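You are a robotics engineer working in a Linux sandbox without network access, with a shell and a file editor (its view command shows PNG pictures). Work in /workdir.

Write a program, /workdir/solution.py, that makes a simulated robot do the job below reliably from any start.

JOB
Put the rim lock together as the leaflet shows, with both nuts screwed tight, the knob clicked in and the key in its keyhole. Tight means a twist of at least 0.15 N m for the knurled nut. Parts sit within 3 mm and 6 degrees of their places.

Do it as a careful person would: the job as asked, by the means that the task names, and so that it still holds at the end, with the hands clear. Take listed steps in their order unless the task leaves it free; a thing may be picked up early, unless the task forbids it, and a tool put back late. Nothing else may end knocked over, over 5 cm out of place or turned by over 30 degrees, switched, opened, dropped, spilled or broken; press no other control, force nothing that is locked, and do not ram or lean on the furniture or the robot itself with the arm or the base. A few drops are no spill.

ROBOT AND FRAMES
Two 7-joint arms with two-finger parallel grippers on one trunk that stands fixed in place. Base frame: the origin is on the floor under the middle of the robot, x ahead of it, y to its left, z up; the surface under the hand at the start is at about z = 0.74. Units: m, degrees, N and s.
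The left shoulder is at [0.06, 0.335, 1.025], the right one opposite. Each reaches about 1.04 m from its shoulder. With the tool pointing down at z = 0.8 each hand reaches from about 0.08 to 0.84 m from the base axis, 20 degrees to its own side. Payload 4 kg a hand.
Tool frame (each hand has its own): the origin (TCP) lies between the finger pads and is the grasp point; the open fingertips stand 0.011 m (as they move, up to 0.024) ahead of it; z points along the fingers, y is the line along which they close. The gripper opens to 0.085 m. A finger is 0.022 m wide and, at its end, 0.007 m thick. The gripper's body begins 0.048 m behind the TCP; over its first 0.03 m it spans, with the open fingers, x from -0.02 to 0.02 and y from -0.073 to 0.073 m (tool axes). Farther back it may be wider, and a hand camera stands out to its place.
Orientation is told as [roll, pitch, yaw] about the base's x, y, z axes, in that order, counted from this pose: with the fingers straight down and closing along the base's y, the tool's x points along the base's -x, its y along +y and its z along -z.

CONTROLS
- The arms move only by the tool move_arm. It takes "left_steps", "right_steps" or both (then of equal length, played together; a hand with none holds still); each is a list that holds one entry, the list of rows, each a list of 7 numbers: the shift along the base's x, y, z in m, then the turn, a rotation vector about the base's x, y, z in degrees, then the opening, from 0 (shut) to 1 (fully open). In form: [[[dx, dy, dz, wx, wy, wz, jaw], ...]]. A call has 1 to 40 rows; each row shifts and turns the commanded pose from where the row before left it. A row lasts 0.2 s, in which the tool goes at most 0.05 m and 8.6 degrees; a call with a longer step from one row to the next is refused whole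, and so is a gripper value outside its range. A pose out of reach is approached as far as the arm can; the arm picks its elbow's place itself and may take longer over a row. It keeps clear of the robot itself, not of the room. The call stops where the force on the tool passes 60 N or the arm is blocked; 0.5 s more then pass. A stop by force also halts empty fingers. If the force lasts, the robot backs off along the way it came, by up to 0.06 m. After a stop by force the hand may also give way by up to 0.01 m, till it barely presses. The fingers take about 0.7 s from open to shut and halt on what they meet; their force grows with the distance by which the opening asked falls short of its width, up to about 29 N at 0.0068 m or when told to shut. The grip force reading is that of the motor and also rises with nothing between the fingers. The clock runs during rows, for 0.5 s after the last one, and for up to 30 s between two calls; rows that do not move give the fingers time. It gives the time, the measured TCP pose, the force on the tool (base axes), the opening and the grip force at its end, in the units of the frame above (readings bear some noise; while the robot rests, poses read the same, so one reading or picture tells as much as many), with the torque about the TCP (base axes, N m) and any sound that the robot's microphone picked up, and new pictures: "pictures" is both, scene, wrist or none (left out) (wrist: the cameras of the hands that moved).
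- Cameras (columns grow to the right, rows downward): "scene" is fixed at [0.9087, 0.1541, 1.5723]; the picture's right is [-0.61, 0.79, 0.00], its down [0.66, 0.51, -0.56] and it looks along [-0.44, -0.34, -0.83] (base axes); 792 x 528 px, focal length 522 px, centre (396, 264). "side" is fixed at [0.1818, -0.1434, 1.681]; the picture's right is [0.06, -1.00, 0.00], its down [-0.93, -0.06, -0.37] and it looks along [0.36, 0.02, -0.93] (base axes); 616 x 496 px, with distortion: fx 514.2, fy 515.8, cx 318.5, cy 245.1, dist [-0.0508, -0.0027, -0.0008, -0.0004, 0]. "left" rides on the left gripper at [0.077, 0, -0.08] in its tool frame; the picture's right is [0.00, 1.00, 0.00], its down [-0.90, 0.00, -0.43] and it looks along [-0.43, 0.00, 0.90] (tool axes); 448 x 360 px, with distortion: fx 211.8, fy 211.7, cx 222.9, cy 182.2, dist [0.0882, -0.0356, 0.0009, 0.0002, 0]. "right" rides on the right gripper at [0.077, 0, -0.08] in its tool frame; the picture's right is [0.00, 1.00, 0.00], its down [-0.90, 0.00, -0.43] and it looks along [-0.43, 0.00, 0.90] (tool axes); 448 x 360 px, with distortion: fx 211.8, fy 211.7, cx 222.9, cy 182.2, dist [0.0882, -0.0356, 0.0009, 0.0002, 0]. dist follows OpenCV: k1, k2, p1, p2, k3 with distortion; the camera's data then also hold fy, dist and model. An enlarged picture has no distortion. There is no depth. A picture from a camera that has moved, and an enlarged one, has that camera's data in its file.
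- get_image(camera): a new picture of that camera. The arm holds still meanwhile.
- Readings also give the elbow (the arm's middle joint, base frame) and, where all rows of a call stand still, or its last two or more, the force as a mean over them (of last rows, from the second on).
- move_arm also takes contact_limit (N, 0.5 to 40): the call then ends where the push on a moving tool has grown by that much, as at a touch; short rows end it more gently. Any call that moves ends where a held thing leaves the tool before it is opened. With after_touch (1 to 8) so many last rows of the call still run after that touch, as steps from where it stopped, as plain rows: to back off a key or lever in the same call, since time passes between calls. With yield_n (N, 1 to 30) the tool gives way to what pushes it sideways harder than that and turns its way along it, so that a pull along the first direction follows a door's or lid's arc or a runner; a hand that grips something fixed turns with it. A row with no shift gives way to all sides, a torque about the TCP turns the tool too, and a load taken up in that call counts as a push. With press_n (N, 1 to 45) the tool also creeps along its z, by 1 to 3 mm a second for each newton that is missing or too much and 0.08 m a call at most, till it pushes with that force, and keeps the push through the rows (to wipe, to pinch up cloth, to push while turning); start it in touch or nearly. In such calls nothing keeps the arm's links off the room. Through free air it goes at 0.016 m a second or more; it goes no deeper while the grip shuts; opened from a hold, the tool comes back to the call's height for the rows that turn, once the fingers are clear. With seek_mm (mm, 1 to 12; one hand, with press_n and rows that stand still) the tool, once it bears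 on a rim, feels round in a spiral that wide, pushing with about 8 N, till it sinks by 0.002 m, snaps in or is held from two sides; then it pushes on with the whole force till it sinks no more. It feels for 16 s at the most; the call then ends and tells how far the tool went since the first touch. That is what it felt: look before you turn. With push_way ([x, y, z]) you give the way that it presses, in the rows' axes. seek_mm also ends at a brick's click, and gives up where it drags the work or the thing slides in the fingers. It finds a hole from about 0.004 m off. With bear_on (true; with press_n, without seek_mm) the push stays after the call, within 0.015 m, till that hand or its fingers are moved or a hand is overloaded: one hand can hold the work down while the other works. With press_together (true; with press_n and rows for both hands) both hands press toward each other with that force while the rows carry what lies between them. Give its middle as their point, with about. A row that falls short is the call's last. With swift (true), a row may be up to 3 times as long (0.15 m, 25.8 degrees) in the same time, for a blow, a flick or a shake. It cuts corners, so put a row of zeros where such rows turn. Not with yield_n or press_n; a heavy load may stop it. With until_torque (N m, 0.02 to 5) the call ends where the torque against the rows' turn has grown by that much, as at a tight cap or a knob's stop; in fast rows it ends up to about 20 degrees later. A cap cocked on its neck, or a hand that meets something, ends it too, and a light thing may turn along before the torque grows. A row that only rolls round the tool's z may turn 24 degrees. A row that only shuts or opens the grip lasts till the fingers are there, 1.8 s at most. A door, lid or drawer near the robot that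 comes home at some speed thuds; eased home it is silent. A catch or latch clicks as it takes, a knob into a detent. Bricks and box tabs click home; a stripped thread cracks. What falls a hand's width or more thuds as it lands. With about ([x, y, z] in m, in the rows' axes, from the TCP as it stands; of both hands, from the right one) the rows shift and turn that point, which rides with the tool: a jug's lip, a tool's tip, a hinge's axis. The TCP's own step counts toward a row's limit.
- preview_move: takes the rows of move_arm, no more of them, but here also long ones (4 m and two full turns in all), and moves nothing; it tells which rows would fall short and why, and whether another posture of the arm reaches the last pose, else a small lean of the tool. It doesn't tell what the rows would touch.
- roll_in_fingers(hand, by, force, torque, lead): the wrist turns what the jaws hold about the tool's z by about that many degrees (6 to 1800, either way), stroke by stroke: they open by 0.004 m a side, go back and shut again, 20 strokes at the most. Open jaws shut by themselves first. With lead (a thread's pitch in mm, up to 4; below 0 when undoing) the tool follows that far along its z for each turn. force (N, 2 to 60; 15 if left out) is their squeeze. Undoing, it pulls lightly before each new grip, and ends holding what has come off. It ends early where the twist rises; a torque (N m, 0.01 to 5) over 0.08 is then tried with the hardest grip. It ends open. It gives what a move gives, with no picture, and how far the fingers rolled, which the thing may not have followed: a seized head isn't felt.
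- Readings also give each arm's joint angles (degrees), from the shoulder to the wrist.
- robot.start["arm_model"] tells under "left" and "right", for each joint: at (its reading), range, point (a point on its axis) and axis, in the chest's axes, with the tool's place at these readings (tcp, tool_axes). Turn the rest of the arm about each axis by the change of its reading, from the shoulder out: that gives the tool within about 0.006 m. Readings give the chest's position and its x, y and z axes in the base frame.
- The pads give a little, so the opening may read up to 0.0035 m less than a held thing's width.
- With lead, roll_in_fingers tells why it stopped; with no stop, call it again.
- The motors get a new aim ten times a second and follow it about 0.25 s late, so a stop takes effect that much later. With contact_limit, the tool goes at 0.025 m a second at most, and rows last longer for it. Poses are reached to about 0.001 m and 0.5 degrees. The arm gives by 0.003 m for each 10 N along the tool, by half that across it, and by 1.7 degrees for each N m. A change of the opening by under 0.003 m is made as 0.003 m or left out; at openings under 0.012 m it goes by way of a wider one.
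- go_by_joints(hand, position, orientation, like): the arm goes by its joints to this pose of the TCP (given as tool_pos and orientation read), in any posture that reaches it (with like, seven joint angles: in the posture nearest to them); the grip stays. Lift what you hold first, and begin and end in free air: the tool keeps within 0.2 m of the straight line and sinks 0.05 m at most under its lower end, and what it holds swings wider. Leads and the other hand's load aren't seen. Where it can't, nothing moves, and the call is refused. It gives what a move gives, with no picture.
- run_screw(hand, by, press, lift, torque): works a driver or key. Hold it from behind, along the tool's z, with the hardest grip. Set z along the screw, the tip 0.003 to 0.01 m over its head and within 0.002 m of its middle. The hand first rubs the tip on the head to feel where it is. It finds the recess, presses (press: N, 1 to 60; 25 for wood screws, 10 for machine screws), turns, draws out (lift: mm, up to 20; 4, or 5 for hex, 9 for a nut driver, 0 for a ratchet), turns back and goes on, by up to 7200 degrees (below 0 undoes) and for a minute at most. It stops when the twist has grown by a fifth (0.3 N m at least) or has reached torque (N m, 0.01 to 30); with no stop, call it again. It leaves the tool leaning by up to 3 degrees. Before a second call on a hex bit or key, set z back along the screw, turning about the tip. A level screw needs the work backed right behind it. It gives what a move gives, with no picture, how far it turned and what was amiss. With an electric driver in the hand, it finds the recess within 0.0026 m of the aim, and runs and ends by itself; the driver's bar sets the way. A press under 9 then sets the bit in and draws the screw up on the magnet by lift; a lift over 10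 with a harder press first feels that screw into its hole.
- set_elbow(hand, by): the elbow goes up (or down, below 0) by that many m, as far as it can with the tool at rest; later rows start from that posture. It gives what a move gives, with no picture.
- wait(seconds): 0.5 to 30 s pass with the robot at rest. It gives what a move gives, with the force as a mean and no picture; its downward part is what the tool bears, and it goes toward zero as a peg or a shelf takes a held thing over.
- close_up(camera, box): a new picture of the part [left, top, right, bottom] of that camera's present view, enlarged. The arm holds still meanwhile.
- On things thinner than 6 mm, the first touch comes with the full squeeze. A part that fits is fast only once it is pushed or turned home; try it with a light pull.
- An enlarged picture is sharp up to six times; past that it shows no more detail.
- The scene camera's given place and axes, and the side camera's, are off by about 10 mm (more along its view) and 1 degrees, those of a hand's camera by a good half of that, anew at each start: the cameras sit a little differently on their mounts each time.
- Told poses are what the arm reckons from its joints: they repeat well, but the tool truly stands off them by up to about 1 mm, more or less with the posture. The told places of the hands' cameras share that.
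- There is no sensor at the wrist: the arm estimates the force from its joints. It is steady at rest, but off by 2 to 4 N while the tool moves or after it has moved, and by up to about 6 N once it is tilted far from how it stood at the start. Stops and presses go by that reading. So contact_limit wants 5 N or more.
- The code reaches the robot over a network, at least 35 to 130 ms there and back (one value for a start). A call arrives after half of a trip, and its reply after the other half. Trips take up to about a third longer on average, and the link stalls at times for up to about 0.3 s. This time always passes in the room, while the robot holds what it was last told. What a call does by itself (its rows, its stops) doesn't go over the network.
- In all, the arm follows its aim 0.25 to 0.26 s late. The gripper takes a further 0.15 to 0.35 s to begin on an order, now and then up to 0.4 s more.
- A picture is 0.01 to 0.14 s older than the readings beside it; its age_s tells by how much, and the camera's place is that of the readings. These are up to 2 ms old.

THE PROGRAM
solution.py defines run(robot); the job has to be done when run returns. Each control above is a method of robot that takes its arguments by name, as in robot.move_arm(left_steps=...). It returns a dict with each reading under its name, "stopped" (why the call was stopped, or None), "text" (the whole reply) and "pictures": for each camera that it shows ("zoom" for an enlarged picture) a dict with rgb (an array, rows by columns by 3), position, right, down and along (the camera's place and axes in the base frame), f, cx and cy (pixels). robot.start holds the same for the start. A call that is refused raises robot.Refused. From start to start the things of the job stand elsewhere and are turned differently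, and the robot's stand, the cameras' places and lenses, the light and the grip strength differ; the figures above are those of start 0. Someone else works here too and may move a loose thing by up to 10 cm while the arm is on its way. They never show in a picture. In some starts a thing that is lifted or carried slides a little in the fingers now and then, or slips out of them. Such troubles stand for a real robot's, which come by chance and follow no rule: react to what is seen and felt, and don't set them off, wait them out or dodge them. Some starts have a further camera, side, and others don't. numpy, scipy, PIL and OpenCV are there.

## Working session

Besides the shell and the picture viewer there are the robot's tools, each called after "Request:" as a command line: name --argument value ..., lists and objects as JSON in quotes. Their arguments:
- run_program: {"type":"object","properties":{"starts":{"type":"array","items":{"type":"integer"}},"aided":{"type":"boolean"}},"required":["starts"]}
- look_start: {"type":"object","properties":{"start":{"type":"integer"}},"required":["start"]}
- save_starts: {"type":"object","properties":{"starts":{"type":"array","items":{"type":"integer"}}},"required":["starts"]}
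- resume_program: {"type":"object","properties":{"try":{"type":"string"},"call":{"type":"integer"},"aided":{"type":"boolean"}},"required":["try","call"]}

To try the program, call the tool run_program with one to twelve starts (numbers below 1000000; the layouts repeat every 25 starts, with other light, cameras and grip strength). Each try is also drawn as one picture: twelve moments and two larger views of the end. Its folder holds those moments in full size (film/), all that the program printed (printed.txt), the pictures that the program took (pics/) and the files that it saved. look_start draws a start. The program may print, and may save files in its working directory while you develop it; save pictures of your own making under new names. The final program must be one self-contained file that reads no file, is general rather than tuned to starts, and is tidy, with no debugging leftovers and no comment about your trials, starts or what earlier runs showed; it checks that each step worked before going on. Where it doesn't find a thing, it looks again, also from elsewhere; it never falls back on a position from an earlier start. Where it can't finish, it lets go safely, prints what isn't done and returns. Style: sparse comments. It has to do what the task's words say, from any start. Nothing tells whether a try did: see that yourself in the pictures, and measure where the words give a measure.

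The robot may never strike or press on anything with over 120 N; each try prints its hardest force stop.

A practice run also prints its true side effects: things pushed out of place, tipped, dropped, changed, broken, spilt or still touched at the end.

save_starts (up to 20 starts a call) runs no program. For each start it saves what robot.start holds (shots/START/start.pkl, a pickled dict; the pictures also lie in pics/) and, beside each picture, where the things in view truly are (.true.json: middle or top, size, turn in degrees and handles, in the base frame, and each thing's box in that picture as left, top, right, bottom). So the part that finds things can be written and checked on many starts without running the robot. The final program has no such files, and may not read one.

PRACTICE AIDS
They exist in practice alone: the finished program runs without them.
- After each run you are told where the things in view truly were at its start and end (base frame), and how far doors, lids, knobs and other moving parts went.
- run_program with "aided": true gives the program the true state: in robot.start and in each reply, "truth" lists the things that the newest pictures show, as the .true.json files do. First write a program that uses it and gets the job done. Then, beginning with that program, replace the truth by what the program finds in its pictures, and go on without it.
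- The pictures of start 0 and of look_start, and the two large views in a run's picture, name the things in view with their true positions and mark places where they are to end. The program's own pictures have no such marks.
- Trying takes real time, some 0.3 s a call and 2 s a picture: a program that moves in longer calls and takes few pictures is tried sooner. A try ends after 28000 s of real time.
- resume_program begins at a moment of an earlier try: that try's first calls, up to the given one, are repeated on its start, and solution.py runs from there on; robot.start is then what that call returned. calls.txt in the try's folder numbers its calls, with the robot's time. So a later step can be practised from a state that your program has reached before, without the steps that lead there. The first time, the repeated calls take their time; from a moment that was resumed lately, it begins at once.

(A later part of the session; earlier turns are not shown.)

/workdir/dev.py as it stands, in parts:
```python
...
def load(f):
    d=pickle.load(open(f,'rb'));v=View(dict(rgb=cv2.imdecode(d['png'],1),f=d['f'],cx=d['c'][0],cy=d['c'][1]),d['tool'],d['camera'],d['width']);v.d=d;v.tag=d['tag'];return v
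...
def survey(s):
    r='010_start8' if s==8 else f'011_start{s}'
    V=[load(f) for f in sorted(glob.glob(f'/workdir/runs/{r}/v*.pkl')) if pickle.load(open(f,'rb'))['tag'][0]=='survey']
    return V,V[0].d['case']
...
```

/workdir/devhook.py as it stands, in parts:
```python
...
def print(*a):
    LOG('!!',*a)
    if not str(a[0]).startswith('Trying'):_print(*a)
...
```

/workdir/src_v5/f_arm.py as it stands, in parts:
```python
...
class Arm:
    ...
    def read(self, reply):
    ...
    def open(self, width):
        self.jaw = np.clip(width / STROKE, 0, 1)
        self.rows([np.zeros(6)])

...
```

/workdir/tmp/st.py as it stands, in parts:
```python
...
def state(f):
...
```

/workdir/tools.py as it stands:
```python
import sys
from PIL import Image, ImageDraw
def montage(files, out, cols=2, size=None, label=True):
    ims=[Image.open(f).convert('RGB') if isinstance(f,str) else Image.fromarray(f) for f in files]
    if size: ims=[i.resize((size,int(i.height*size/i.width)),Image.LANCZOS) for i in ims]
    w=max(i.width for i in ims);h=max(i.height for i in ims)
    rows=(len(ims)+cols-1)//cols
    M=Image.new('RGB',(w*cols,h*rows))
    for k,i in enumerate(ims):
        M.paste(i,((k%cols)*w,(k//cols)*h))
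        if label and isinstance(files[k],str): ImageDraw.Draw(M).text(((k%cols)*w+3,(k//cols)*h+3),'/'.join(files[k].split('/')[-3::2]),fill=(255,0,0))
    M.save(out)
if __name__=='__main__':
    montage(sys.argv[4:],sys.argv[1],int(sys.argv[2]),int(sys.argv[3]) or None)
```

```bash
cd /workdir && cat src/a_geom.py src/b_mesh.py src/c_shapes.py; cat show.py dev.py tmp/st.py
```

```text
"""Assembles the rim lock: finds each part by fitting its edges to hand-camera pictures, then places it."""
import collections
import functools
import itertools
import warnings

import cv2
import numpy as np
from scipy import ndimage
from scipy.optimize import least_squares
from scipy.spatial.transform import Rotation

MM, BENCH = 1e-3, 0.74
X, Y, UP = np.eye(3)


class Trouble(Exception):
    """A step has gone wrong."""


# Rigid motions, as 4 x 4 matrices.

def pose(p=(0, 0, 0), R=np.eye(3)):
    T = np.eye(4)
    T[:3, :3], T[:3, 3] = R, p
    return T


def turn(axis, degrees):
    return Rotation.from_rotvec(unit(np.array(axis, float)) * degrees, degrees=True).as_matrix()


def at(x=0, y=0, z=0, yaw=0):
    return pose(np.array([x, y, z]) * MM, turn(UP, yaw))


def inv(T):
    return pose(-T[:3, :3].T @ T[:3, 3], T[:3, :3].T)


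def apply(T, pts):
    return np.asarray(pts) @ T[:3, :3].T + T[:3, 3]


def unit(v):
    return v / (np.linalg.norm(v, axis=-1, keepdims=True) + 1e-12)


def twist(x):
    return pose(x[:3], Rotation.from_rotvec(x[3:]).as_matrix())


def untwist(T):
    return np.r_[T[:3, 3], Rotation.from_matrix(T[:3, :3]).as_rotvec()]


def angle(R):
    return np.degrees(Rotation.from_matrix(R[:3, :3]).magnitude())


def heading(T):
    return np.degrees(np.arctan2(T[1, 0], T[0, 0]))


def lean(T):
    return np.degrees(np.arccos(np.clip(T[2, 2], -1, 1)))


def wrap(a, period=360):
    return (a + period / 2) % period - period / 2


def swing(a, b):
    """The smallest rotation that takes direction a to direction b."""
    axis = np.cross(a, b)
    return turn(axis + 1e-9 * Y, np.degrees(np.arctan2(np.linalg.norm(axis), np.dot(a, b))))


def around(points, margin):
    """The corners of the upright box that holds these points with a margin at the sides."""
    points = np.atleast_2d(points)
    grow = np.array([margin, margin, 0])
    return np.array(list(itertools.product(*zip(points.min(0) - grow, points.max(0) + grow))))


# Shapes, in mm. A solid is a stack of rings; a model is a list of solids.

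DARK, STEEL, BRASS, BLUE, WOOD = range(5)


def circle(x, y, r, n=24):
    a = np.arange(n) * 2 * np.pi / n
    return np.c_[x + r * np.cos(a), y + r * np.sin(a)]


def rect(x0, x1, y0, y1):
    return np.array([[x0, y0], [x1, y0], [x1, y1], [x0, y1]], float)


def ring(outline, z):
    return np.c_[outline, np.full(len(outline), z)]


def prism(colour, outline, z0, z1, *holes):
    loops = [np.array(outline, float)] + [np.array(h, float)[::-1] for h in holes]
    return colour, [np.array([ring(o, z0), ring(o, z1)]) for o in loops]


def box(colour, x0, x1, y0, y1, z0, z1, *holes):
    return prism(colour, rect(x0, x1, y0, y1), z0, z1, *holes)


def lathe(colour, x, y, profile, *holes, n=24):
    bores = prism(colour, [], profile[0][1], profile[-1][1], *holes)[1][1:] if holes else []
    return colour, [np.array([ring(circle(x, y, r, n), z) for r, z in profile])] + bores


def wire(colour, path, r, across):
    t = unit(np.gradient(path, axis=0))
    a = unit(np.cross(t, across))
    c = circle(0, 0, r, 12)
    return colour, [path[:, None] + c[:, :1] * a[:, None] + c[:, 1:] * np.cross(t, a)[:, None]]


def moved(solid, T):
    return solid[0], [apply(T, r * MM) / MM for r in solid[1]]


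class Model:
    """Faces for ray casting, and points along every edge that can show in a picture."""

    def __init__(self, solids, spacing=0.8):
        self.solids, self.faces = [], []
        edges = []
        for colour, stacks in solids:
            stacks = [s * MM for s in stacks]
            caps = [unit(np.cross(r, np.roll(r, -1, 0)).sum(0)) for r in (stacks[0][0], stacks[0][-1])]
            caps[0] = -caps[0]
            tris, normals, signs, starts = [], [], [], []
            for s in stacks:
                nxt = np.roll(s, -1, 1)
                n = unit(np.cross(nxt[1:] - s[:-1], s[1:] - nxt[:-1]))
                around = np.concatenate([np.broadcast_to(caps[0], n[:1].shape), n,
                                         np.broadcast_to(caps[1], n[:1].shape)])
                for e in ((s, nxt, around[:-1], around[1:]), (s[:-1], s[1:], np.roll(n, 1, 1), n)):
                    edges.append(np.stack(e, 2).reshape(-1, 4, 3))
                quads = np.stack([s[:-1], nxt[:-1], nxt[1:], s[:-1], nxt[1:], s[1:]], 2).reshape(-1, 3, 3)
                starts += range(len(signs), len(signs) + len(quads), 2)
                tris.append(quads)
                normals += list(n.reshape(-1, 3))
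                signs += [1] * len(quads)
            self.faces += [stacks[0][[0, -1]], tris[0]]
            for end, n in zip((0, -1), caps):
                rim = np.concatenate([np.stack([s[end], np.roll(s[end], -1, 0)], 1) for s in stacks])
                hub = np.broadcast_to(stacks[0][end].mean(0), (len(rim), 1, 3))
                area = np.cross(rim[:, 0] - hub[:, 0], rim[:, 1] - hub[:, 0]) @ n
                starts.append(len(signs))
                tris.append(np.concatenate([hub, rim], 1))
                normals.append(n)
                signs += list(np.sign(area) * (1 if end else -1))
            tris = np.concatenate(tris)
            lo, hi = tris.min((0, 1)), tris.max((0, 1))
            self.solids.append((colour, tris, np.array(signs, np.int8), np.array(starts), np.array(normals), lo, hi))
        self.edges = np.concatenate(edges)
        a, b, n1, n2 = self.edges.transpose(1, 0, 2)
        bend = (n1 * n2).sum(1)
        length = np.linalg.norm(b - a, axis=1)
        count = np.where((bend < 0.9999) & (length > 0.2 * MM), np.ceil(length / (spacing * MM)), 0).astype(int)
        k = np.repeat(np.arange(len(a)), count)
        order = np.random.default_rng(0).permutation(len(k))
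        t = ((np.arange(len(k)) - (np.cumsum(count) - count)[k] + 0.5) / count[k])[order]
        k = k[order]
        self.edge, self.frac = k, t
        self.points = a[k] + t[:, None] * (b - a)[k]
        self.tangent, self.n1, self.n2 = unit(b - a)[k], n1[k], n2[k]
        self.sharp = bend[k] < np.cos(np.radians(38))
        self.lo = np.min([s[5] for s in self.solids], 0)
        self.hi = np.max([s[6] for s in self.solids], 0)
        self.centre = (self.lo + self.hi) / 2
        self.corners = np.array(list(itertools.product(*zip(self.lo, self.hi))))
        self.radius = np.linalg.norm(self.points - self.centre, axis=1).max()

    def cast(self, eye, rays):
        """Per ray: the first hit, in lengths of that ray, and the colour there."""
        depth, colours = np.full(len(rays), np.inf), np.full(len(rays), -1)
        step = 1 / np.where(np.abs(rays) < 1e-12, 1e-12, rays)
        for colour, tris, signs, starts, normals, lo, hi in self.solids:
            t0, t1 = (lo - eye) * step, (hi - eye) * step
            k = np.flatnonzero(np.minimum(t0, t1).max(1) <= np.maximum(t0, t1).min(1))
            if not len(k):
                continue
            v = tris - eye
            d = rays[k].astype(np.float32)
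            sides = [d @ np.cross(v[:, i - 1], v[:, i]).T.astype(np.float32) > 0 for i in range(3)]
            inside = (sides[0] == sides[1]) & (sides[1] == sides[2])
            hit = np.add.reduceat(inside * signs, starts, axis=1) > 0
            offset = (v[starts, 0] * normals).sum(1)
            i, j = np.nonzero(hit & (offset < 0))
            t = offset[j] / np.minimum((rays[k[i]] * normals[j]).sum(1), -1e-12)
            first = np.full(len(rays), np.inf)
            np.minimum.at(first, k[i], t)
            colours[first < depth] = colour
            depth = np.minimum(depth, first)
        return depth, colours

    def outline(self, eye):
        """The edge points that are creases or silhouettes as seen from eye."""
        to_eye = eye - self.points
        f1, f2 = (to_eye * self.n1).sum(1) > 0, (to_eye * self.n2).sum(1) > 0
        return np.flatnonzero((f1 != f2) | (self.sharp & f1))


def cast(bodies, eye, rays):
    depth, colours = np.full(len(rays), np.inf), np.full(len(rays), -1)
    for model, T in bodies:
        d, c = model.cast(apply(inv(T), eye), rays @ T[:3, :3])
        colours = np.where(d < depth, c, colours)
        depth = np.minimum(depth, d)
    return depth, colours


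def in_sight(bodies, eye, points, slack=0.6 * MM):
    rays = points - eye
    return cast(bodies, eye, rays)[0] > 1 - slack / np.linalg.norm(rays, axis=1)


# The kit. In the case's frame x points to the bolts' openings, y to the latch's side, and z = 0 on the bench.

FLOOR, RIM = 14.5, 36
POSTS, PINS, HUB, KEYHOLE = [(-58, -34), (58, 2)], [(0, -24), (26, -24)], (-24, 2), (16, -1)
PITCH, THREAD, TIGHT = 3.51, 1, 0.3


def case_shape(closed=False):
    inner = [(-72.1, -49.1), (72.1, -49.1), (72.1, -35.8), (75, -35.8), (75, -12.2), (72.1, -12.2), (72.1, 17.4),
             (75, 17.4), (75, 36.8), (72.1, 36.8), (72.1, 49.1), (-72.1, 49.1)]
    wall = [(75, 36.8), (75, 52), (-75, 52), (-75, -52), (75, -52), (75, -35.8), (72.1, -35.8), (72.1, -49.1),
            (-72.1, -49.1), (-72.1, 49.1), (72.1, 49.1), (72.1, 36.8)]
    lugs = [(x, y, 20.4) for x in (-66, -46) for y in (20.1, 34.2)] + [(2.2, y, 21.5) for y in (21.1, 33.3)]
    outside = [box(WOOD, -81.8, 64.9, -65.6, 65.6, 0, 11.5),
               *[lathe(STEEL, *p, [(3, 35.8), (3, 45.2), (2, 46.3)], n=16) for p in POSTS]]
    if closed:
        return Model([*outside, box(DARK, -75, 75, -52, 52, 11.5, RIM), *[moved(s, at(z=RIM)) for s in cover_solids()]])
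    return Model([
        *outside, prism(DARK, inner, 11.5, FLOOR, circle(*HUB, 6.8), circle(*KEYHOLE, 3.8)),
        prism(DARK, wall, 11.5, RIM), box(DARK, 72.1, 75, -12.2, 17.4, 11.5, RIM),
        *[lathe(DARK, *p, [(4.5, FLOOR), (4.5, 35.8)]) for p in POSTS],
        *[lathe(DARK, *p, [(3, FLOOR), (3, 28.6), (1.4, 30.7)], n=16) for p in PINS],
        lathe(DARK, -17.8, 15.6, [(2, FLOOR), (2, 21.2), (0.5, 23.2)], n=12),
        *[box(DARK, x - 2.7, x + 2.7, y - 1.4, y + 1.4, FLOOR, top) for x, y, top in lugs]])


def lever_board_shape():
    return Model([
        box(WOOD, -49.5, 49.5, -62, 62, 0, 7.6), box(WOOD, 19, 43, 4, 39.5, 7.6, 11.4, circle(31, 16, 6.7)),
        *[box(WOOD, -37, 7.4, y - 5.8, y + 5.8, 7.6, 17) for y in (0, -38)],
        *[box(WOOD, x - 2.7, x + 2.7, y - 1.4, y + 1.4, 7.6, 14) for x in (-27.2, -7.3) for y in (32.9, 46.8)]])


def key_board_shape():
    return Model([
        box(WOOD, -49.5, 46, -61.6, 61.6, 0, 7.6),
        box(WOOD, -34, -6.2, 12.2, 39.9, 7.6, 38.7, rect(-24.9, -15.7, 21.5, 30.7)),
        box(WOOD, 13.8, 45.5, 14.2, 37.9, 7.6, 31.7, rect(22, 37.6, 22.4, 30.1)),
        *[lathe(WOOD, x, -31.8, [(2.5, 7.6), (2.5, 15), (1, 17)], n=12) for x in (-24.4, 22.5)]])


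def leaflet_shape():
    """Its foot, and the lowest row of its panels."""
    lines = [(-210, 210, 0, 94), (-201, 201, 7.5, 7.6), (85, 163, 14, 76)]
    lines += [(x, x + 0.1, 7.5, 93) for x in (-201, -99, 53, 201)]
    return Model([moved(box(WOOD, *b, -0.2, 0), pose(R=turn([1, 0, 0], 62))) for b in lines], 3)


def leaflet_room():
    """Steps that hold the whole leaflet."""
    return Model([box(WOOD, -215, 215, z * 0.53 - 5, 200, 0, z + 12) for z in range(0, 270, 12)], 50)


def surroundings():
    """Room for what stands on either side of the work place, and the bench's edges."""
    return Model([box(WOOD, -700, -292, -52, 82, 0, 76), box(WOOD, -700, -305, -72, 96, 0, 25),
                  box(WOOD, -700, -297, -162, -102, 0, 50),
                  box(WOOD, -700, -430, -260, 200, 0, 60), box(WOOD, 320, 700, 200, 500, 0, 280),
                  box(WOOD, 320, 700, -420, -275, 0, 150), box(WOOD, 258, 273, -260, 400, -1, 0),
                  box(WOOD, -700, 320, -420, -257, -1, 0)], 50)


def spring_shape():
    turns = np.linspace(-4.9, 4.9, 148)
    z = np.interp(turns, [-4.9, -4.2, 4.2, 4.9], [-15.6, -4.2 * PITCH, 4.2 * PITCH, 15.6])
    path = np.c_[4.4 * np.cos(2 * np.pi * turns), 4.4 * np.sin(2 * np.pi * turns), z]
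    return Model([wire(STEEL, path, 0.55, UP)])


def latch_shape():
    bar = [(-63.8, -12.9), (-55.1, -12.9), (-55.1, -3.8), (32, -3.8), (32, 3.8), (-63.8, 3.8)]
    head = [(32, -8.7), (50.9, -8.7), (61.9, 6.6), (61.9, 8.8), (32, 8.8)]
    return Model([prism(STEEL, bar, 0, 10.4), prism(BRASS, head, 0, 14)])


def follower_shape():
    square = rect(-4.3, 4.3, -4.3, 4.3)
    return Model([lathe(BRASS, 0, 0, [(6, 0), (6, 2.7)], square),
                  lathe(BRASS, 0, 0, [(8.9, 2.7), (8.9, 19.6), (8.4, 20.3)], square),
                  box(BRASS, -3.3, 3.3, 8.2, 18.2, 2.7, 10.6)])


def dead_bolt_shape():
    return Model([box(STEEL, -9.7, 52.4, -9.8, 9.8, 0, 5.7, circle(0, 0, 3.6), circle(26, 0, 3.6)),
                  box(STEEL, 52.4, 75.8, -10.8, 10.8, 0, 14)])


def lever_shape(colour, side):
    outline = [(-8.9, -4.8), (-8, -6.9), (-5.8, -8.2), (5.9, -9.9), (34, -9.9), (35.4, -9.4), (35.9, -7.9), (35.9, 8),
               (35.5, 9.4), (34, 9.9), (18.2, 9.9), (5.8, 7.8), (-5.4, 7.8), (-7.6, 7.1), (-8.9, 4.7)]
    gate = np.array([(12, 1.4), (22.5, 1.4), (22.5, -3.6), (29.6, -3.6), (29.6, 3.6), (23.1, 3.6), (23.1, 4.6),
                     (12, 4.6)])
    return Model([prism(colour, outline, 0, 4, circle(0, 0, 3.5), (gate * [1, side])[::side])])


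def cover_solids():
    keyhole = np.r_[circle(*KEYHOLE, 3.5)[3:-2], [(18.9, -3), (28.3, -3), (28.3, 1), (18.9, 1)]]
    return [box(DARK, -75, 75, -52, 52, 0, 2, keyhole, circle(*HUB, 6.2), *[circle(*p, 3.5) for p in POSTS]),
            lathe(DARK, *HUB, [(13, 2), (13, 14)], circle(*HUB, 6.2), n=32)]


def nut_shape():
    bore = circle(0, 0, 3.1)
    return Model([lathe(BRASS, 0, 0, [(7, 0), (7, 5)], bore),
                  lathe(BRASS, 0, 0, [(12.6, 5), (12.6, 10.5), (11.6, 12.9)], bore, n=32)])


def knob_shape():
    profile = [(11, 30), (11, 34), (7.5, 37), (7.5, 44), (16, 47.3), (22, 55), (22, 61.5), (17.3, 68.5), (8, 71.4),
               (1, 72)]
    return Model([box(STEEL, -3.8, 3.8, -3.8, 3.8, 0, 30), lathe(BRASS, 0, 0, profile, n=32)])


def key_shape():
    a = np.linspace(-np.pi / 2, 1.5 * np.pi, 25)
    return Model([lathe(STEEL, 0, 0, [(3, 0), (3, 44.1), (4, 44.8), (4, 46.7), (2.8, 50.8)], n=16),
                  box(STEEL, 2.6, 11.2, -1.5, 1.5, 4.1, 14.5),
                  wire(STEEL, np.c_[10.5 * np.cos(a), 0 * a, 59.9 + 9.3 * np.sin(a)], 2.15, [0, 1, 0])])


def tip(width):
    """How far the fingertips stand ahead of the TCP at this opening, in mm."""
    return np.sqrt(57 ** 2 - (width / 2 - 5.5) ** 2) - 32.7


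def hand_blocks(width):
    w, t = width / 2, tip(width)
    right = [(-11, 11, w, w + 7, t - 38, t), (-7.5, 7.5, w + 7, w + 13.5, t - 38, t - 6.5)]
    fingers = right + [(x0, x1, -y1, -y0, z0, z1) for x0, x1, y0, y1, z0, z1 in right]
    steps = (15, w + 33, t - 55, t - 38), (20, 0.71 * w + 45, t - 72, t - 55), (20, 0.3 * w + 62, -100, t - 72)
    links = [(-x, x, -y, y, z0, z1) for x, y, z0, z1 in steps]
    rest = [(-55, 40, -42, 42, -170, -85), (57, 99, -18, 18, -125, -80), (40, 86, -45, 45, -175, -125),
            (-50, 50, -50, 50, -370, -170)]
    return fingers, links, rest


def skin(blocks, spacing):
    points = []
    for b in blocks:
        ends = np.reshape(b, (3, 2))
        grid = np.stack(np.meshgrid(*[np.linspace(lo, hi, int((hi - lo) / spacing) + 2) for lo, hi in ends]), -1)
        points.append(grid[((grid == ends[:, 0]) | (grid == ends[:, 1])).any(-1)])
    return np.concatenate(points) * MM


@functools.cache
def hand_points(width):
    fingers, links, rest = hand_blocks(width)
    return skin(fingers, 3.5), np.r_[skin(links, 9), skin(rest, 16)]


@functools.cache
def hand_shape(width):
    """What the hand hides; one can see between the fingers' links."""
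    fingers, links, _ = hand_blocks(width)
    sides = [(x0, x1, *ys, z0, z1) for x0, x1, y0, y1, z0, z1 in links[:2]
             for ys in ((y0, -width / 2 - 1), (width / 2 + 1, y1))]
    return Model([box(DARK, *(np.array(b) + [-1, 1, -.3, .3, 0, 1])) for b in fingers + sides + links[2:]], spacing=50)


from dev import *
# show.py run n n n ... : overlays
K=kit();CS=case_shape()
def overlay(f,W=640,H=500):
    v=load(f);d=v.d;B=[]
    C=d.get('local');C=d.get('case') if C is None else C
    if C is not None:B.append((CS,C))
    for p,T in zip(K,d.get('poses',[])):
        if T is not None:B.append((p.shape,T))
    if 'held' in d:B.append((K[d['held'][0]].shape,v.tool@d['held'][1]))
    k=min(W/v.size[0],H/v.size[1])
    im=draw(v,B,v.hiding,k) if '-n' not in sys.argv else cv2.resize(v.rgb,None,fx=k,fy=k,interpolation=cv2.INTER_CUBIC)
    o=np.zeros((H,W,3),'u1');o[:im.shape[0],:im.shape[1]]=im[:H,:W];cv2.putText(o,f[-8:-4]+' '+v.tag,(4,16),0,.55,(0,255,0),2);return o
if __name__=='__main__':
    a=[x for x in sys.argv[1:] if x!='-n']
    r=glob.glob(f'runs/{a[0]}')[0];n=len(a)-1;c=1 if n==1 else 2 if n<=4 else 3;W=1400//c if n>1 else 1100
    I=[overlay(f'{r}/v{int(i):03d}.pkl',W,int(W*.78)) for i in a[1:]]
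    I+=[0*I[0]]*(-len(I)%c)
    save('a',np.vstack([np.hstack(I[i:i+c]) for i in range(0,len(I),c)]))
import numpy as np, cv2, pickle, sys, glob, json
np.set_printoptions(precision=3,suppress=True,linewidth=160)
exec(open('/workdir/src/a_geom.py').read())
from tools import montage
def camT(p):
    return pose(p['position'],Rotation.from_matrix(np.array([p['right'],p['down'],p['along']]).T).as_matrix())
def ortho_grid(p,delta,frame,box,z,s=6,grid=5,gamma=1.0,axes=(0,1,2)):
    u0,u1,v0,v1=box
    U,V=np.meshgrid(np.arange(u0,u1,1/s),np.arange(v1,v0,-1/s))
    P=np.zeros(U.shape+(3,));P[...,axes[0]]=U;P[...,axes[1]]=V;P[...,axes[2]]=z
    c=apply(inv(camT(p)@delta)@frame,P*MM)
    x=(p['f']*c[...,0]/c[...,2]+p['cx']).astype('f4');y=(p['f']*c[...,1]/c[...,2]+p['cy']).astype('f4')
    im=cv2.remap(p['rgb'],x,y,cv2.INTER_CUBIC)
    im=(255*(im/255.)**gamma).astype('u1');ov=im.copy()
    for u in range(int(np.ceil(u0/grid))*grid,int(u1),grid):
        cv2.line(ov,(int((u-u0)*s),0),(int((u-u0)*s),im.shape[0]),(255,0,0) if u%(2*grid)==0 else (0,160,255))
    for v in range(int(np.ceil(v0/grid))*grid,int(v1),grid):
        cv2.line(ov,(0,int((v1-v)*s)),(im.shape[1],int((v1-v)*s)),(255,0,0) if v%(2*grid)==0 else (0,160,255))
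    im=cv2.addWeighted(im,0.7,ov,0.3,0)
    for u in range(int(np.ceil(u0/grid/2))*grid*2,int(u1),grid*2):cv2.putText(im,str(u),(int((u-u0)*s)-8,12),0,0.4,(255,0,0))
    for v in range(int(np.ceil(v0/grid/2))*grid*2,int(v1),grid*2):cv2.putText(im,str(v),(0,int((v1-v)*s)+4),0,0.4,(255,0,0))
    return im
import re
for f in sorted(glob.glob('/workdir/src/[b-y]_*.py')):exec(compile(open(f).read(),f,'exec'))
def draw(view,bodies,others=(),k=1,col=(255,0,0)):
    im=cv2.resize(view.rgb,None,fx=k,fy=k,interpolation=cv2.INTER_CUBIC).copy()
    for m,T in bodies:
        i=m.outline(apply(inv(T),view.eye));p=apply(T,m.points[i])
        p=p[view.inside(view.project(p)[0])]
        if not len(p):continue
        p=p[in_sight([*bodies,*others],view.eye,p)]
        for u,v in np.rint((view.project(p)[0]+0.5)*k-0.5).astype(int):im[v,u]=col
    return im
class Param:
    def __init__(s,src):
        s.src=src;s.x=np.array([float(v) for v in re.findall(r'~(-?[\d.]+)',src)]);s.x0=s.x.copy()
    def text(s,x=None,fmt='%r'):
        it=iter(s.x if x is None else x)
        return re.sub(r'~(-?[\d.]+)',lambda m:fmt%float(next(it)),s.src)
    def model(s,x=None):
        g=dict(globals());exec(s.text(x,'(%r)'),g);return Model(g['S'])
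def bundle(items,mount,iters=6,shape=True,jit=0.3,reach=2,free_mount=True,verbose=True,widths=None):
    """items: dict(P,T,views,prior,others,held). Joint shape, pose, mount and per-view jitter."""
    views=list({id(v):v for it in items for v in it['views']}.values());vi={id(v):i for i,v in enumerate(views)}
    for v in views:
        if not hasattr(v,'jit'):v.jit=np.zeros(3)
    for it in items:it.setdefault('tot',np.zeros(6))
    for k in range(iters):
        for v in views:v.T=pose(v.jit)@v.told@mount
        prior=[np.r_[[6e-3]*3,[0.012]*3]*(1 if free_mount else 1e-5),np.full(3*len(views),jit*MM)];bias=[untwist(mount)*free_mount,np.concatenate([v.jit for v in views])]
        n=6+3*len(views)
        for it in items:
            it['o']=n;n+=6+len(it['P'].x)
            prior+=[np.array(it['prior'])*np.repeat([MM,np.pi/180],3),np.full(len(it['P'].x),1.5 if shape else 1e-5)];bias+=[it['tot'],(it['P'].x-it['P'].x0)*shape]
        TR=[];JS=[];own=[]
        for it in items:
            P=it['P'];m=it['m']=P.model();dE=[]
            if shape:
              for j in range(len(P.x)):
                x=P.x.copy();x[j]+=0.01;dE.append((P.model(x).edges[:,:2]-m.edges[:,:2])/0.01)
            for v in it['views']:
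                F=v.tool if it.get('held') else np.eye(4);T=F@it['T']
                t=v.trace(m,T,it.get('others',()),reach*MM,900)
                if not t:continue
                J=np.zeros((len(t.index),n));J[:,:6]=-t.jacobian(v.T[:3,:3],v.eye);i=6+3*vi[id(v)];J[:,i:i+3]=-t.push*(not it.get('held'))
                o=it['o'];J[:,o:o+6]=t.jacobian(F[:3,:3],apply(T,m.centre))
                e,f=m.edge[t.index],m.frac[t.index][:,None]
                for j,d in enumerate(dE):J[:,o+6+j]=((d[e,0]*(1-f)+d[e,1]*f)*(t.push@T[:3,:3])).sum(1)
                TR.append(t);JS.append(J);own.append(it)
        w=widths[k] if widths else max(1.2,5*0.65**k)
        x=solve(TR,JS,np.zeros(n),np.concatenate(prior),np.concatenate(bias),(w,w,w))
        mount=mount@twist(x[:6])
        for i,v in enumerate(views):v.jit=v.jit+x[6+3*i:9+3*i]
        sd=0*x
        for it in items:
            o=it['o'];c=pose(apply(it['T'],it['m'].centre));it['T']=c@twist(x[o:o+6])@inv(c)@it['T'];it['tot']+=x[o:o+6]
            it['P'].x=it['P'].x+x[o+6:o+6+len(it['P'].x)];it['sd']=sd[o+6:o+6+len(it['P'].x)]
            it['score']=np.mean([t.match(J@x,1.3*t.tolerance)[1].mean() for t,J,w_ in zip(TR,JS,own) if w_ is it])
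    for v in views:v.T=pose(v.jit)@v.told@mount
    for it in items:it['m']=it['P'].model()
    if verbose:
        print('mount',untwist(mount)*np.repeat([1e3,57.3],3),'jit',np.std([v.jit for v in views],0)*1e3)
        for it in items:
            print('#',it.get('name'),'score %.2f'%it['score'],it['T'][:3,3]*1e3,'yaw %.2f lean %.2f'%(heading(it['T']),lean(it['T'])),'weak',np.flatnonzero(it['sd']>0.3))
            if shape:print(it['P'].text(fmt='~%.1f'))
    return mount

def load(f):
    d=pickle.load(open(f,'rb'));v=View(dict(rgb=cv2.imdecode(d['png'],1),f=d['f'],cx=d['c'][0],cy=d['c'][1]),d['tool'],d['camera'],d['width']);v.d=d;v.tag=d['tag'];return v
def loadrun(r,kind=None):
    F=sorted(glob.glob(f'/workdir/runs/{r}*/v*.pkl'))
    return [load(f) for f in F if kind is None or pickle.load(open(f,'rb'))['tag'][0]==kind]
def mosaic(V,C,box,z=0,s=1.6,grid=50):
    u0,u1,v0,v1=box
    U,W=np.meshgrid(np.arange(u0,u1,1/s),np.arange(v1,v0,-1/s))
    P=apply(C,np.dstack([U,W,0*U+z])*MM);best=np.full(U.shape,9.);im=np.zeros(U.shape+(3,),'u1')
    for v in V:
        uv,_=v.project(P);d=np.where(v.inside(uv),np.linalg.norm((P-v.eye)[...,:2],axis=-1),9)
        im[d<best]=sample(v.rgb,uv[...,0],uv[...,1])[d<best];best=np.minimum(best,d)
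    if grid:
      for u in range(int(np.ceil(u0/grid))*grid,u1,grid):cv2.line(im,(int((u-u0)*s),0),(int((u-u0)*s),9999),(255,0,0));cv2.putText(im,str(u),(int((u-u0)*s),12),0,.45,(255,0,0))
      for v in range(int(np.ceil(v0/grid))*grid,v1,grid):cv2.line(im,(0,int((v1-v)*s)),(9999,int((v1-v)*s)),(255,0,0));cv2.putText(im,str(v),(0,int((v1-v)*s)),0,.45,(255,0,0))
    return im
def survey(s):
    r='010_start8' if s==8 else f'011_start{s}'
    V=[load(f) for f in sorted(glob.glob(f'/workdir/runs/{r}/v*.pkl')) if pickle.load(open(f,'rb'))['tag'][0]=='survey']
    return V,V[0].d['case']
def save(name,im):cv2.imwrite(f'/workdir/tmp/{name}.png',np.ascontiguousarray(im[...,::-1]))
def LOG(*a):print(*a,flush=True)
def DUMP(*a,**k):pass
class FakeRobot:
    def __init__(s,k):s.start=pickle.load(open(f'/workdir/shots/{k}/start.pkl','rb'))
def layout(s):
    C,F,L,P=pickle.load(open(f'/workdir/data/lay{s}.pkl','rb'))
    b=Job(FakeRobot(s));b.case=C;b.fixtures=list(zip([b.case_shape,lever_board_shape(),key_board_shape()],F));b.blinds=[(leaflet_room(),L),(surroundings(),C)]
    for p,T in zip(b.parts,P):p.T=T
    b.key.holder=b.key.T
    for a in b.arms:a.T=a.aim=a.home
    return b
from dev import *
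def state(f):
    d=pickle.load(open(f,'rb'))
    class R:start=d['start']
    job=Job(R);job.case=d['case']
    job.fixtures=list(zip([job.case_shape,lever_board_shape(),key_board_shape()],d['fix']))
    job.blinds=[(leaflet_room(),T) for T in d['blinds'][:-1]]+[(surroundings(),job.case)]
    for p,(T,pl) in zip(job.parts,d['parts']):p.T,p.placed=T,pl
    job.key.holder=d['fix'][2]@at(25.7, 26, 7.6) @ pose(R=turn(Y, 4))
    for a,x in zip(job.arms,d['arms']):a.camera,a.T,a.aim,a.jaw,a.width=x
    job.map();return job
```

```bash
cd /workdir && grep -n "smooth" src/*.py; cat > tmp/mem.py <<'E'
import resource,tracemalloc,time
from dev import *
def rss():return resource.getrusage(resource.RUSAGE_SELF).ru_maxrss/1e3
print('import',rss())
exec(open('tmp/st.py').read().replace('from dev import *',''))
job=state(sorted(glob.glob('runs/027_start26/s0*.pkl'))[0]);print('job',rss())
V=[load(f'runs/027_start26/v{i:03d}.pkl') for i in range(1,7)];print([v.size for v in V],rss())
for p in job.parts:p.T=job.key.holder if p is job.key else p.T if 'lever' in p.name else None
t=time.process_time();job.survey(V);print('survey',rss(),time.process_time()-t)
E
export OMP_NUM_THREADS=1 OPENBLAS_NUM_THREADS=1; ./py tmp/mem.py 2>&1 | grep -v "^   "
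```

```text
src/d_fit.py:50:        self.smooth = cv2.GaussianBlur(np.sqrt(self.rgb.astype(np.float32) + 10), (0, 0), 0.8)
src/d_fit.py:51:        self.J = tensor(self.smooth)
import 100.428
job 129.924
[array([842, 772]), array([784, 791]), array([844, 771]), array([786, 792]), array([849, 767]), array([785, 793])] 255.588
 check brass lever 0.73 [-0.016  0.046  0.028]
 check blued lever 0.79 [-0.041  0.007 -0.055]
 check door key 0.54 [ 0.127 -0.436 -0.08 ]
 found lock cover 0.77 [ -19.617 -147.792    7.262] up [-0.003 -0.003  1.   ]
 found latch bolt 0.77 [ 158.229 -123.016    7.568] up [-0.005  0.007  1.   ]
 found dead bolt 0.69 [-248.941 -189.239    6.043] up [0.059 0.07  0.996]
 found door knob 0.68 [ 98.668 -14.673  15.497] up [0.915 0.252 0.314]
 found knurled nut 0.67 [ 27.347 141.653   5.461] up [ 0.006 -0.023  1.   ]
 found knurled nut 0.62 [-52.536 115.623   6.611] up [0.012 0.048 0.999]
 found latch spring 0.55 [-258.093  132.472    5.071] up [-1.    -0.    -0.008]
 found follower 0.71 [-154.237 -126.694    9.403] up [ 0.052 -0.003  0.999]
survey 435.152 72.753213631
```

```bash
cd /workdir && grep -n -A75 "SABOTAGE door key" runs/027_start25/log.txt | cut -c1-200
```

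```text
742: 373 SABOTAGE door key 0.53 [102.21  17.81  87.29]
743- 373 !! Trying again: the door key slipped out of the fingers.
744- 373 == SAVE door key call 1093 clock 1894.0 2260.8
745- 374        0 0 [0.07 0.1 ] 0.1
746- 375        0 1 [0.08 0.05] 0.09
747- 375        0 2 [0.08 0.11] 0.11
748- 375        22 0 [0.07 0.08] 0.08
749- 376        22 1 [0.15 0.18] 0.22
750- 377        22 2 [0.16 0.13] 0.18
751- 377  inspect door key 0.19 [27.34  0.39 47.94] moved [-17.24  74.86  10.36] up [-0.38  0.04  0.93] fall -24.2
752- 377       [v155 inspect door key] ERR [-25.92  62.02  21.86] tilt 22/45 yaw -88/-8
753- 377       [v156 inspect door key] ERR [-25.92  62.02  21.86] tilt 22/45 yaw -88/-8
754- 380        0 0 [0.03 0.04] 0.05
755- 380        0 1 [0. 0.] 0.04
756- 380        0 2 [0. 0.] 0.0
757- 381        22 0 [0.09 0.08] 0.09
758- 381        22 1 [0. 0.] 0.0
759- 382        22 2 [0.   0.09] 0.1
760- 396        ransack 87 [0.   0.   0.09 0.04 0.17 0.   0.06 0.11 0.06 0.   0.01 0.08 0.03 0.   0.01 0.04 0.   0.   0.03 0.01 0.04 0.   0.05 0.04]
761- 397  inspect door key 0.18 [29.53  0.53 46.2 ] moved [ 0.14 -2.2  -1.75] up [-0.42 -0.38  0.82] fall -22.8
762- 397       [v157 inspect door key] ERR [-25.77  59.82  20.12] tilt 35/45 yaw -99/-8
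763- 397       [v158 inspect door key] ERR [-25.77  59.82  20.12] tilt 35/45 yaw -99/-8
764- 399        0 0 [0.14 0.2  0.14 0.11] 0.27
765- 400        0 1 [0.   0.08 0.1  0.  ] 0.11
766- 401        0 2 [0.09 0.   0.   0.  ] 0.09
767- 402        22 0 [0.21 0.33 0.35 0.28] 0.35
768- 403        22 1 [0.13 0.25 0.19 0.  ] 0.27
769- 404        22 2 [0.24 0.21 0.15 0.  ] 0.27
770- 404  found door key 0.31 [214.3   12.19  57.82] up [ 0.01 -0.01  1.  ]
771- 405        0 0 [0.11 0.13] 0.14
772- 405        0 1 [0.15 0.16] 0.17
773- 406        0 2 [0.18 0.13] 0.18
774- 406        22 0 [0.13 0.11] 0.15
775- 407        22 1 [0.07 0.16] 0.18
776- 407        22 2 [0.1  0.12] 0.15
777- 407  inspect door key 0.16 [211.21  34.88  24.62] moved [ 22.69   3.09 -33.19] up [-1.    0.01 -0.04] fall -8.1
778- 407       [v161 inspect door key] ERR [   8.7  -121.84   -1.41] tilt 92/45 yaw 163/-8
779- 407       [v162 inspect door key] ERR [   8.7  -121.84   -1.41] tilt 92/45 yaw 163/-8
780- 414        0 0 [0.   0.   0.16 0.15] 0.38
781- 416        0 1 [0.07 0.09 0.08 0.12] 0.13
782- 417        0 2 [0.08 0.07 0.08 0.15] 0.31
783- 419        22 0 [0.09 0.21 0.32 0.22] 0.32
784- 422        22 1 [0.25 0.13 0.31 0.  ] 0.31
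785- 423        22 2 [0.14 0.   0.07 0.03] 0.29
786- 423  found door key 0.38 [216.8   12.05  42.96] up [-0.06  0.04  1.  ]
787- 425        0 0 [0.1  0.09] 0.1
788- 425        0 1 [0.2  0.17] 0.2
789- 426        0 2 [0.08 0.1 ] 0.18
790- 426        22 0 [0.12 0.15] 0.18
791- 427        22 1 [0.12 0.13] 0.19
792- 427        22 2 [0.1  0.11] 0.23
793- 428  inspect door key 0.19 [220.23  11.07  21.29] moved [ -0.98  -3.43 -21.67] up [-0.99  0.01  0.11] fall -0.9
794- 428       [v169 inspect door key] ERR [ -15.1  -130.87   -4.74] tilt 84/45 yaw -84/-8
795- 428       [v170 inspect door key] ERR [ -15.1  -130.87   -4.74] tilt 84/45 yaw -84/-8
796- 430        0 0 [0.18 0.15] 0.18
797- 431        0 1 [0.11 0.2 ] 0.2
798- 431        0 2 [0.14 0.19] 0.19
799- 432        22 0 [0.13 0.1 ] 0.13
800- 433        22 1 [0.11 0.14] 0.16
801- 434        22 2 [0.12 0.15] 0.15
802- 448        ransack 87 [0.17 0.13 0.18 0.21 0.19 0.15 0.18 0.18 0.14 0.12 0.13 0.22 0.13 0.16 0.16 0.13 0.19 0.1  0.13 0.14 0.19 0.15 0.16 0.21]
803- 449  inspect door key 0.17 [168.72  23.02  50.09] moved [11.92 51.53 28.79] up [-0.06  0.09  0.99] fall 0.0
804- 449       [v171 inspect door key] ERR [ -3.19 -79.34  24.04] tilt 6/45 yaw 84/-8
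805- 449       [v172 inspect door key] ERR [ -3.19 -79.34  24.04] tilt 6/45 yaw 84/-8
806- 452        0 0 [0.15 0.14 0.18 0.17] 0.18
807- 452        0 1 [0.11 0.1  0.1  0.09] 0.14
808- 453        0 2 [0.11 0.1  0.11 0.11] 0.12
809- 454        22 0 [0.15 0.15 0.12 0.12] 0.19
810- 455        22 1 [0.19 0.22 0.2  0.  ] 0.23
811- 456        22 2 [0.21 0.2  0.   0.19] 0.27
812- 456  found door key 0.24 [50.02 34.33 39.58] up [-0.01  1.    0.04]
813- 458        0 0 [0.14 0.1 ] 0.18
814- 459        0 1 [0.   0.16] 0.21
815- 459        0 2 [0.16 0.  ] 0.2
816- 460        22 0 [0.17 0.17] 0.29
817- 460        22 1 [0. 0.] 0.14
```

```bash
cd /workdir && export OMP_NUM_THREADS=1 OPENBLAS_NUM_THREADS=1; ./py show.py 027_start25 155 156 157 158 159 160 -n
```

```text
(no output)
```

View /workdir/tmp/a.png

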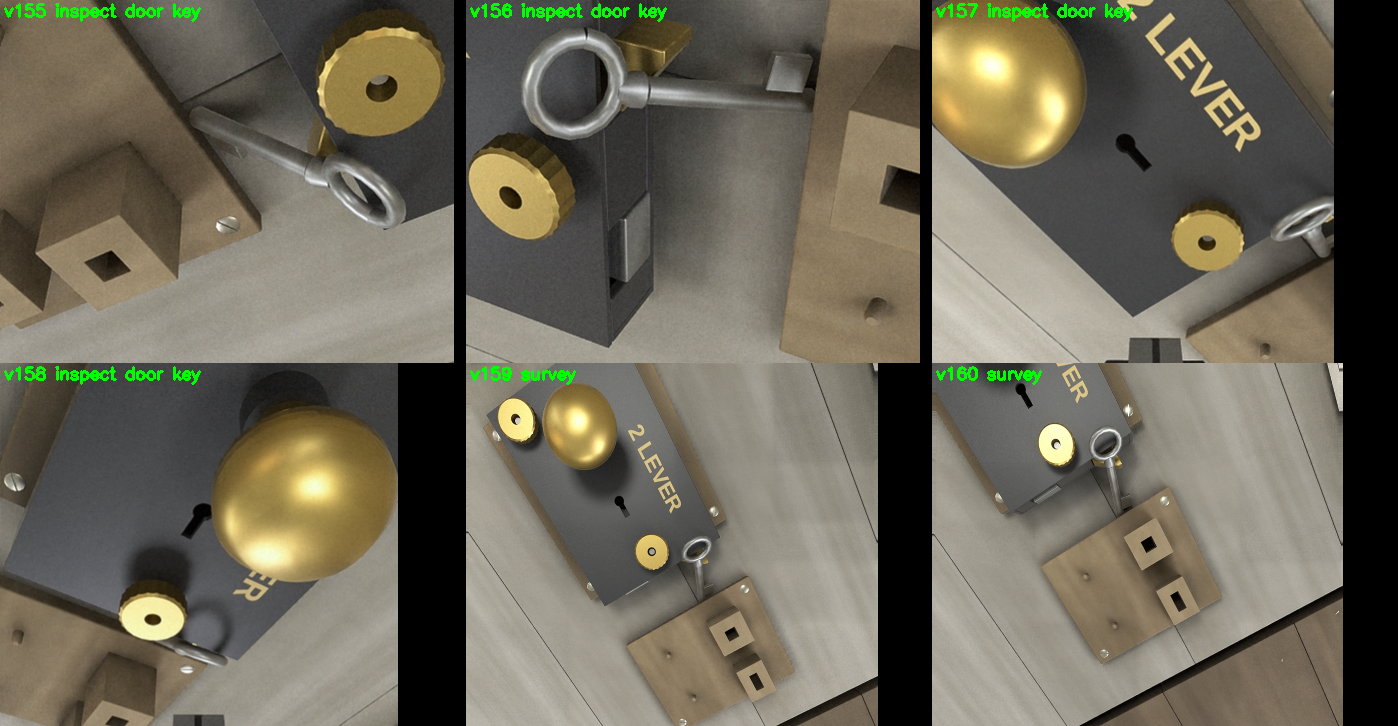

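```bash
cd /workdir && grep -A45 "SABOTAGE brass" runs/027_start35/log.txt | cut -c1-330; echo; grep -A3 "DRAG" runs/027_start33/log.txt | cut -c1-330
```

```text
 121 SABOTAGE brass lever 0.73 [-48.23 -15.96  69.09]
 121 !! Trying again: the brass lever slipped out of the fingers.
 121 == SAVE brass lever call 485 clock 788.6 766.8
 123        0 0 [0.76 0.03] 0.76
 124  inspect brass lever 0.77 [-48.55 -15.12  16.85] moved [  0.64   0.51 -22.39] up [-0.    0.03  1.  ] fall -0.0
 124       [v062 inspect brass lever] ERR [ 0.09 -0.49 -0.36] tilt 2/0 yaw -93/-93
 124       [v063 inspect brass lever] ERR [ 0.09 -0.49 -0.36] tilt 2/0 yaw -93/-93
 125  inspect brass lever 0.77 [-48.65 -15.89  17.16] moved [-0.76  0.09  0.31] up [0.   0.01 1.  ] fall 0.5
 125       [v064 inspect brass lever] ERR [-0.68 -0.39 -0.05] tilt 1/0 yaw -93/-93
 125       [v065 inspect brass lever] ERR [-0.68 -0.39 -0.05] tilt 1/0 yaw -93/-93
 125  misfit brass lever [-62.15   8.11  -5.14] 2.7
 130 DRAG brass lever left 0 [ 9.24 -3.83 -0.  ] [-48.65 -15.89  17.16]
 131    stopped: stopped in row 9 (left hand): the force on the tool changed by as much as was asked; the commanded p F [1.3 0.3 0.7]
 131    press None [2.5 4.1 5.1] [-1.98 -6.24  0.1 ] ['clock: 844.4']
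 131 == SAVE brass lever call 506 clock 846.3 831.8
 131  inspect brass lever 0.78 [-46.05 -16.57  16.91] moved [ 2.    3.87 -0.25] up [ 0.   -0.03  1.  ] fall 0.1
 131       [v066 inspect brass lever] ERR [-0.36 -0.99 -0.3 ] tilt 2/0 yaw -91/-91
 131       [v067 inspect brass lever] ERR [-0.36 -0.99 -0.3 ] tilt 2/0 yaw -91/-91
 131  misfit brass lever [-59.55   7.43  -5.39] 2.0
 136 DRAG brass lever left 0 [ 9.24 -3.83 -0.  ] [-46.05 -16.57  16.91]
 136    stopped: stopped in row 9 (left hand): the force on the tool changed by as much as was asked; the commanded p F [ 0.5 -0.1 -0.4]
 136    press None [1.9 4.6 6.5] [-2.01 -6.57 -0.3 ] ['clock: 870.1']
 136 == SAVE brass lever call 519 clock 872.1 831.8
 137  inspect brass lever 0.77 [-45.56 -16.32  16.97] moved [2.93 5.97 0.06] up [ 0.   -0.03  1.  ] fall 0.1
 137       [v068 inspect brass lever] ERR [-1.11 -0.48 -0.24] tilt 2/0 yaw -90/-90
 137       [v069 inspect brass lever] ERR [-1.11 -0.48 -0.24] tilt 2/0 yaw -90/-90
 137  misfit brass lever [-59.06   7.68  -5.33] 2.0
 141 DRAG brass lever left 0 [18.47 -7.67 -0.01] [-45.56 -16.32  16.97]
 141    stopped: stopped in row 9 (left hand): the force on the tool changed by as much as was asked; the commanded p F [ 0.4 -0.4  0.9]
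 141    press None [1.6 3.  5.8] [ -6.36 -16.14   0.1 ] ['clock: 895.0']
 141 == SAVE brass lever call 531 clock 897.0 831.8
 142        0 0 [0.79 0.  ] 0.79
 142  inspect brass lever 0.81 [-45.73 -16.2   16.72] moved [ 5.47 13.1  -0.25] up [0. 0. 1.] fall 0.1
 142       [v070 inspect brass lever] ERR [ 0.01 -0.32 -0.49] tilt 0/0 yaw -90/-90
 142       [v071 inspect brass lever] ERR [ 0.01 -0.32 -0.49] tilt 0/0 yaw -90/-90
 144  inspect brass lever 0.74 [-45.89 -16.39  16.89] moved [-0.19  0.16  0.17] up [-0. -0.  1.] fall 0.3
 144       [v072 inspect brass lever] ERR [-0.18 -0.15 -0.32] tilt 0/0 yaw -90/-90
 144       [v073 inspect brass lever] ERR [-0.18 -0.15 -0.32] tilt 0/0 yaw -90/-90
 144  misfit brass lever [-59.39   7.61  -5.41] 0.1
 147 DRAG brass lever left 0 [18.47 -7.67 -0.01] [-45.89 -16.39  16.89]
 147    stopped: stopped in row 9 (left hand): the force on the tool changed by as much as was asked; the commanded p F [ 1.6 -0.6  0.2]
 147    press None [1.8 3.8 5. ] [ -5.72 -16.65   0.1 ] ['clock: 936.8']
 147 == SAVE brass lever call 551 clock 938.7 831.8
 148        0 0 [0.68 0.31] 0.68
 149  inspect brass lever 0.78 [-45.74 -16.58  16.97] moved [ 5.17 12.79  0.09] up [ 0.   -0.03  1.  ] fall 0.1
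 149       [v074 inspect brass lever] ERR [-0.37 -0.3  -0.24] tilt 2/0 yaw -90/-90

 235 DRAG door key right 0 [  0.01 -20.    -0.  ] [100.62  48.87   3.57]
 235 == SAVE door key call 1000 clock 1831.2 1995.0
 236        0 0 [0.2  0.18] 0.21
 237        0 1 [0.46 0.32] 0.46
--
 273 DRAG door key right 0 [  0.01 -20.    -0.  ] [100.63  49.02   3.72]
 273 == SAVE door key call 1020 clock 1831.2 2068.5
 275        0 0 [0.22 0.19] 0.25
 275        0 1 [0.41 0.31] 0.42
--
 344 DRAG door key right 0 [  0.01 -20.    -0.  ] [100.8   49.24   3.45]
 344 == SAVE door key call 1075 clock 1831.2 2213.4
 346        0 0 [0.19 0.18] 0.19
 346        0 1 [0.33 0.32] 0.33
--
 378 DRAG door key right 0 [  0.01 -20.    -0.  ] [100.51  49.21   3.73]
 378 == SAVE door key call 1095 clock 1831.2 2285.1
 379        0 0 [0.19 0.16] 0.23
 380        0 1 [0.32 0.29] 0.32
--
 414 DRAG door key right 0 [  0.01 -20.    -0.  ] [100.58  49.24   2.45]
 414    stopped: stopped in row 9 (right hand): the force on the tool changed by as much as was asked; the commanded  F [0.2 0.8 2.7]
 414    press None [3.3 0.2 6.6] [-18.04  -0.02   0.  ] ['clock: 2358.8']
 414 == SAVE door key call 1116 clock 1831.2 2360.8
--
 449 DRAG door key right 0 [-3.82 -9.24  0.  ] [100.97  30.61   3.42]
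 449 == SAVE door key call 1138 clock 1831.2 2432.2
 451        0 0 [0.19 0.2 ] 0.24
 451        0 1 [0.45 0.27] 0.45
--
 457 DRAG door key right 0 [-3.82 -9.24  0.  ] [100.56  30.08   2.49]
 457 == SAVE door key call 1150 clock 1831.2 2459.4
 458        0 0 [0.17 0.14] 0.22
 459        0 1 [0.48 0.3 ] 0.48
--
 488 DRAG door key right 0 [-3.82 -9.24  0.  ] [100.27  29.69   1.77]
 488    stopped: stopped in row 9 (right hand): the force on the tool changed by as much as was asked; the commanded  F [0.2 1.4 1.7]
 488    press None [ 2.4 -0.6  4.2] [-6.78  2.95  0.  ] ['clock: 2528.1']
 488 == SAVE door key call 1173 clock 1831.2 2530.0
--
 496 DRAG door key right 0 [  0.01 -20.    -0.  ] [96.85 21.8   0.99]
 496    stopped: stopped in row 9 (right hand): the force on the tool changed by as much as was asked; the commanded  F [0.  2.  1.2]
 496    press None [ 2.4 -0.7  4.3] [-17.55   0.31   0.2 ] ['clock: 2559.0']
 496 == SAVE door key call 1188 clock 1831.2 2561.0
--
 506 DRAG door key right 0 [  0.01 -20.    -0.  ] [97.99  3.87  3.66]
 506    stopped: stopped in row 9 (right hand): the force on the tool changed by as much as was asked; the commanded  F [0.1 1.1 2.5]
 506    press None [ 2.1 -0.9  4.3] [-18.49   0.47  -0.1 ] ['clock: 2592.0']
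 506 == SAVE door key call 1202 clock 1831.2 2593.9
--
 516 DRAG door key right 0 [  0.01 -20.    -0.  ] [ 97.53 -14.53   3.57]
 516 == SAVE door key call 1214 clock 1831.2 2621.8
 518        0 0 [0.15 0.22] 0.22
 518        0 1 [0.51 0.35] 0.51
--
 527 DRAG door key right 0 [  0.01 -20.    -0.  ] [ 97.56 -14.81   3.48]
 527    stopped: stopped in row 9 (right hand): the force on the tool changed by as much as was asked; the commanded  F [0.5 0.7 2.5]
 527    press None [2.1 0.8 5.7] [-17.58   0.46  -0.2 ] ['clock: 2653.6']
 527 == SAVE door key call 1227 clock 1831.2 2658.0
--
 537 DRAG door key right 0 [  0.01 -20.    -0.  ] [ 97.18 -34.31   3.34]
 537    stopped: stopped in row 9 (right hand): the force on the tool changed by as much as was asked; the commanded  F [1.1 1.2 1.8]
 537    press None [ 4.2 -0.2  4.1] [-17.79   0.08   0.1 ] ['clock: 2687.1']
 537 == SAVE door key call 1239 clock 1831.2 2689.0
```

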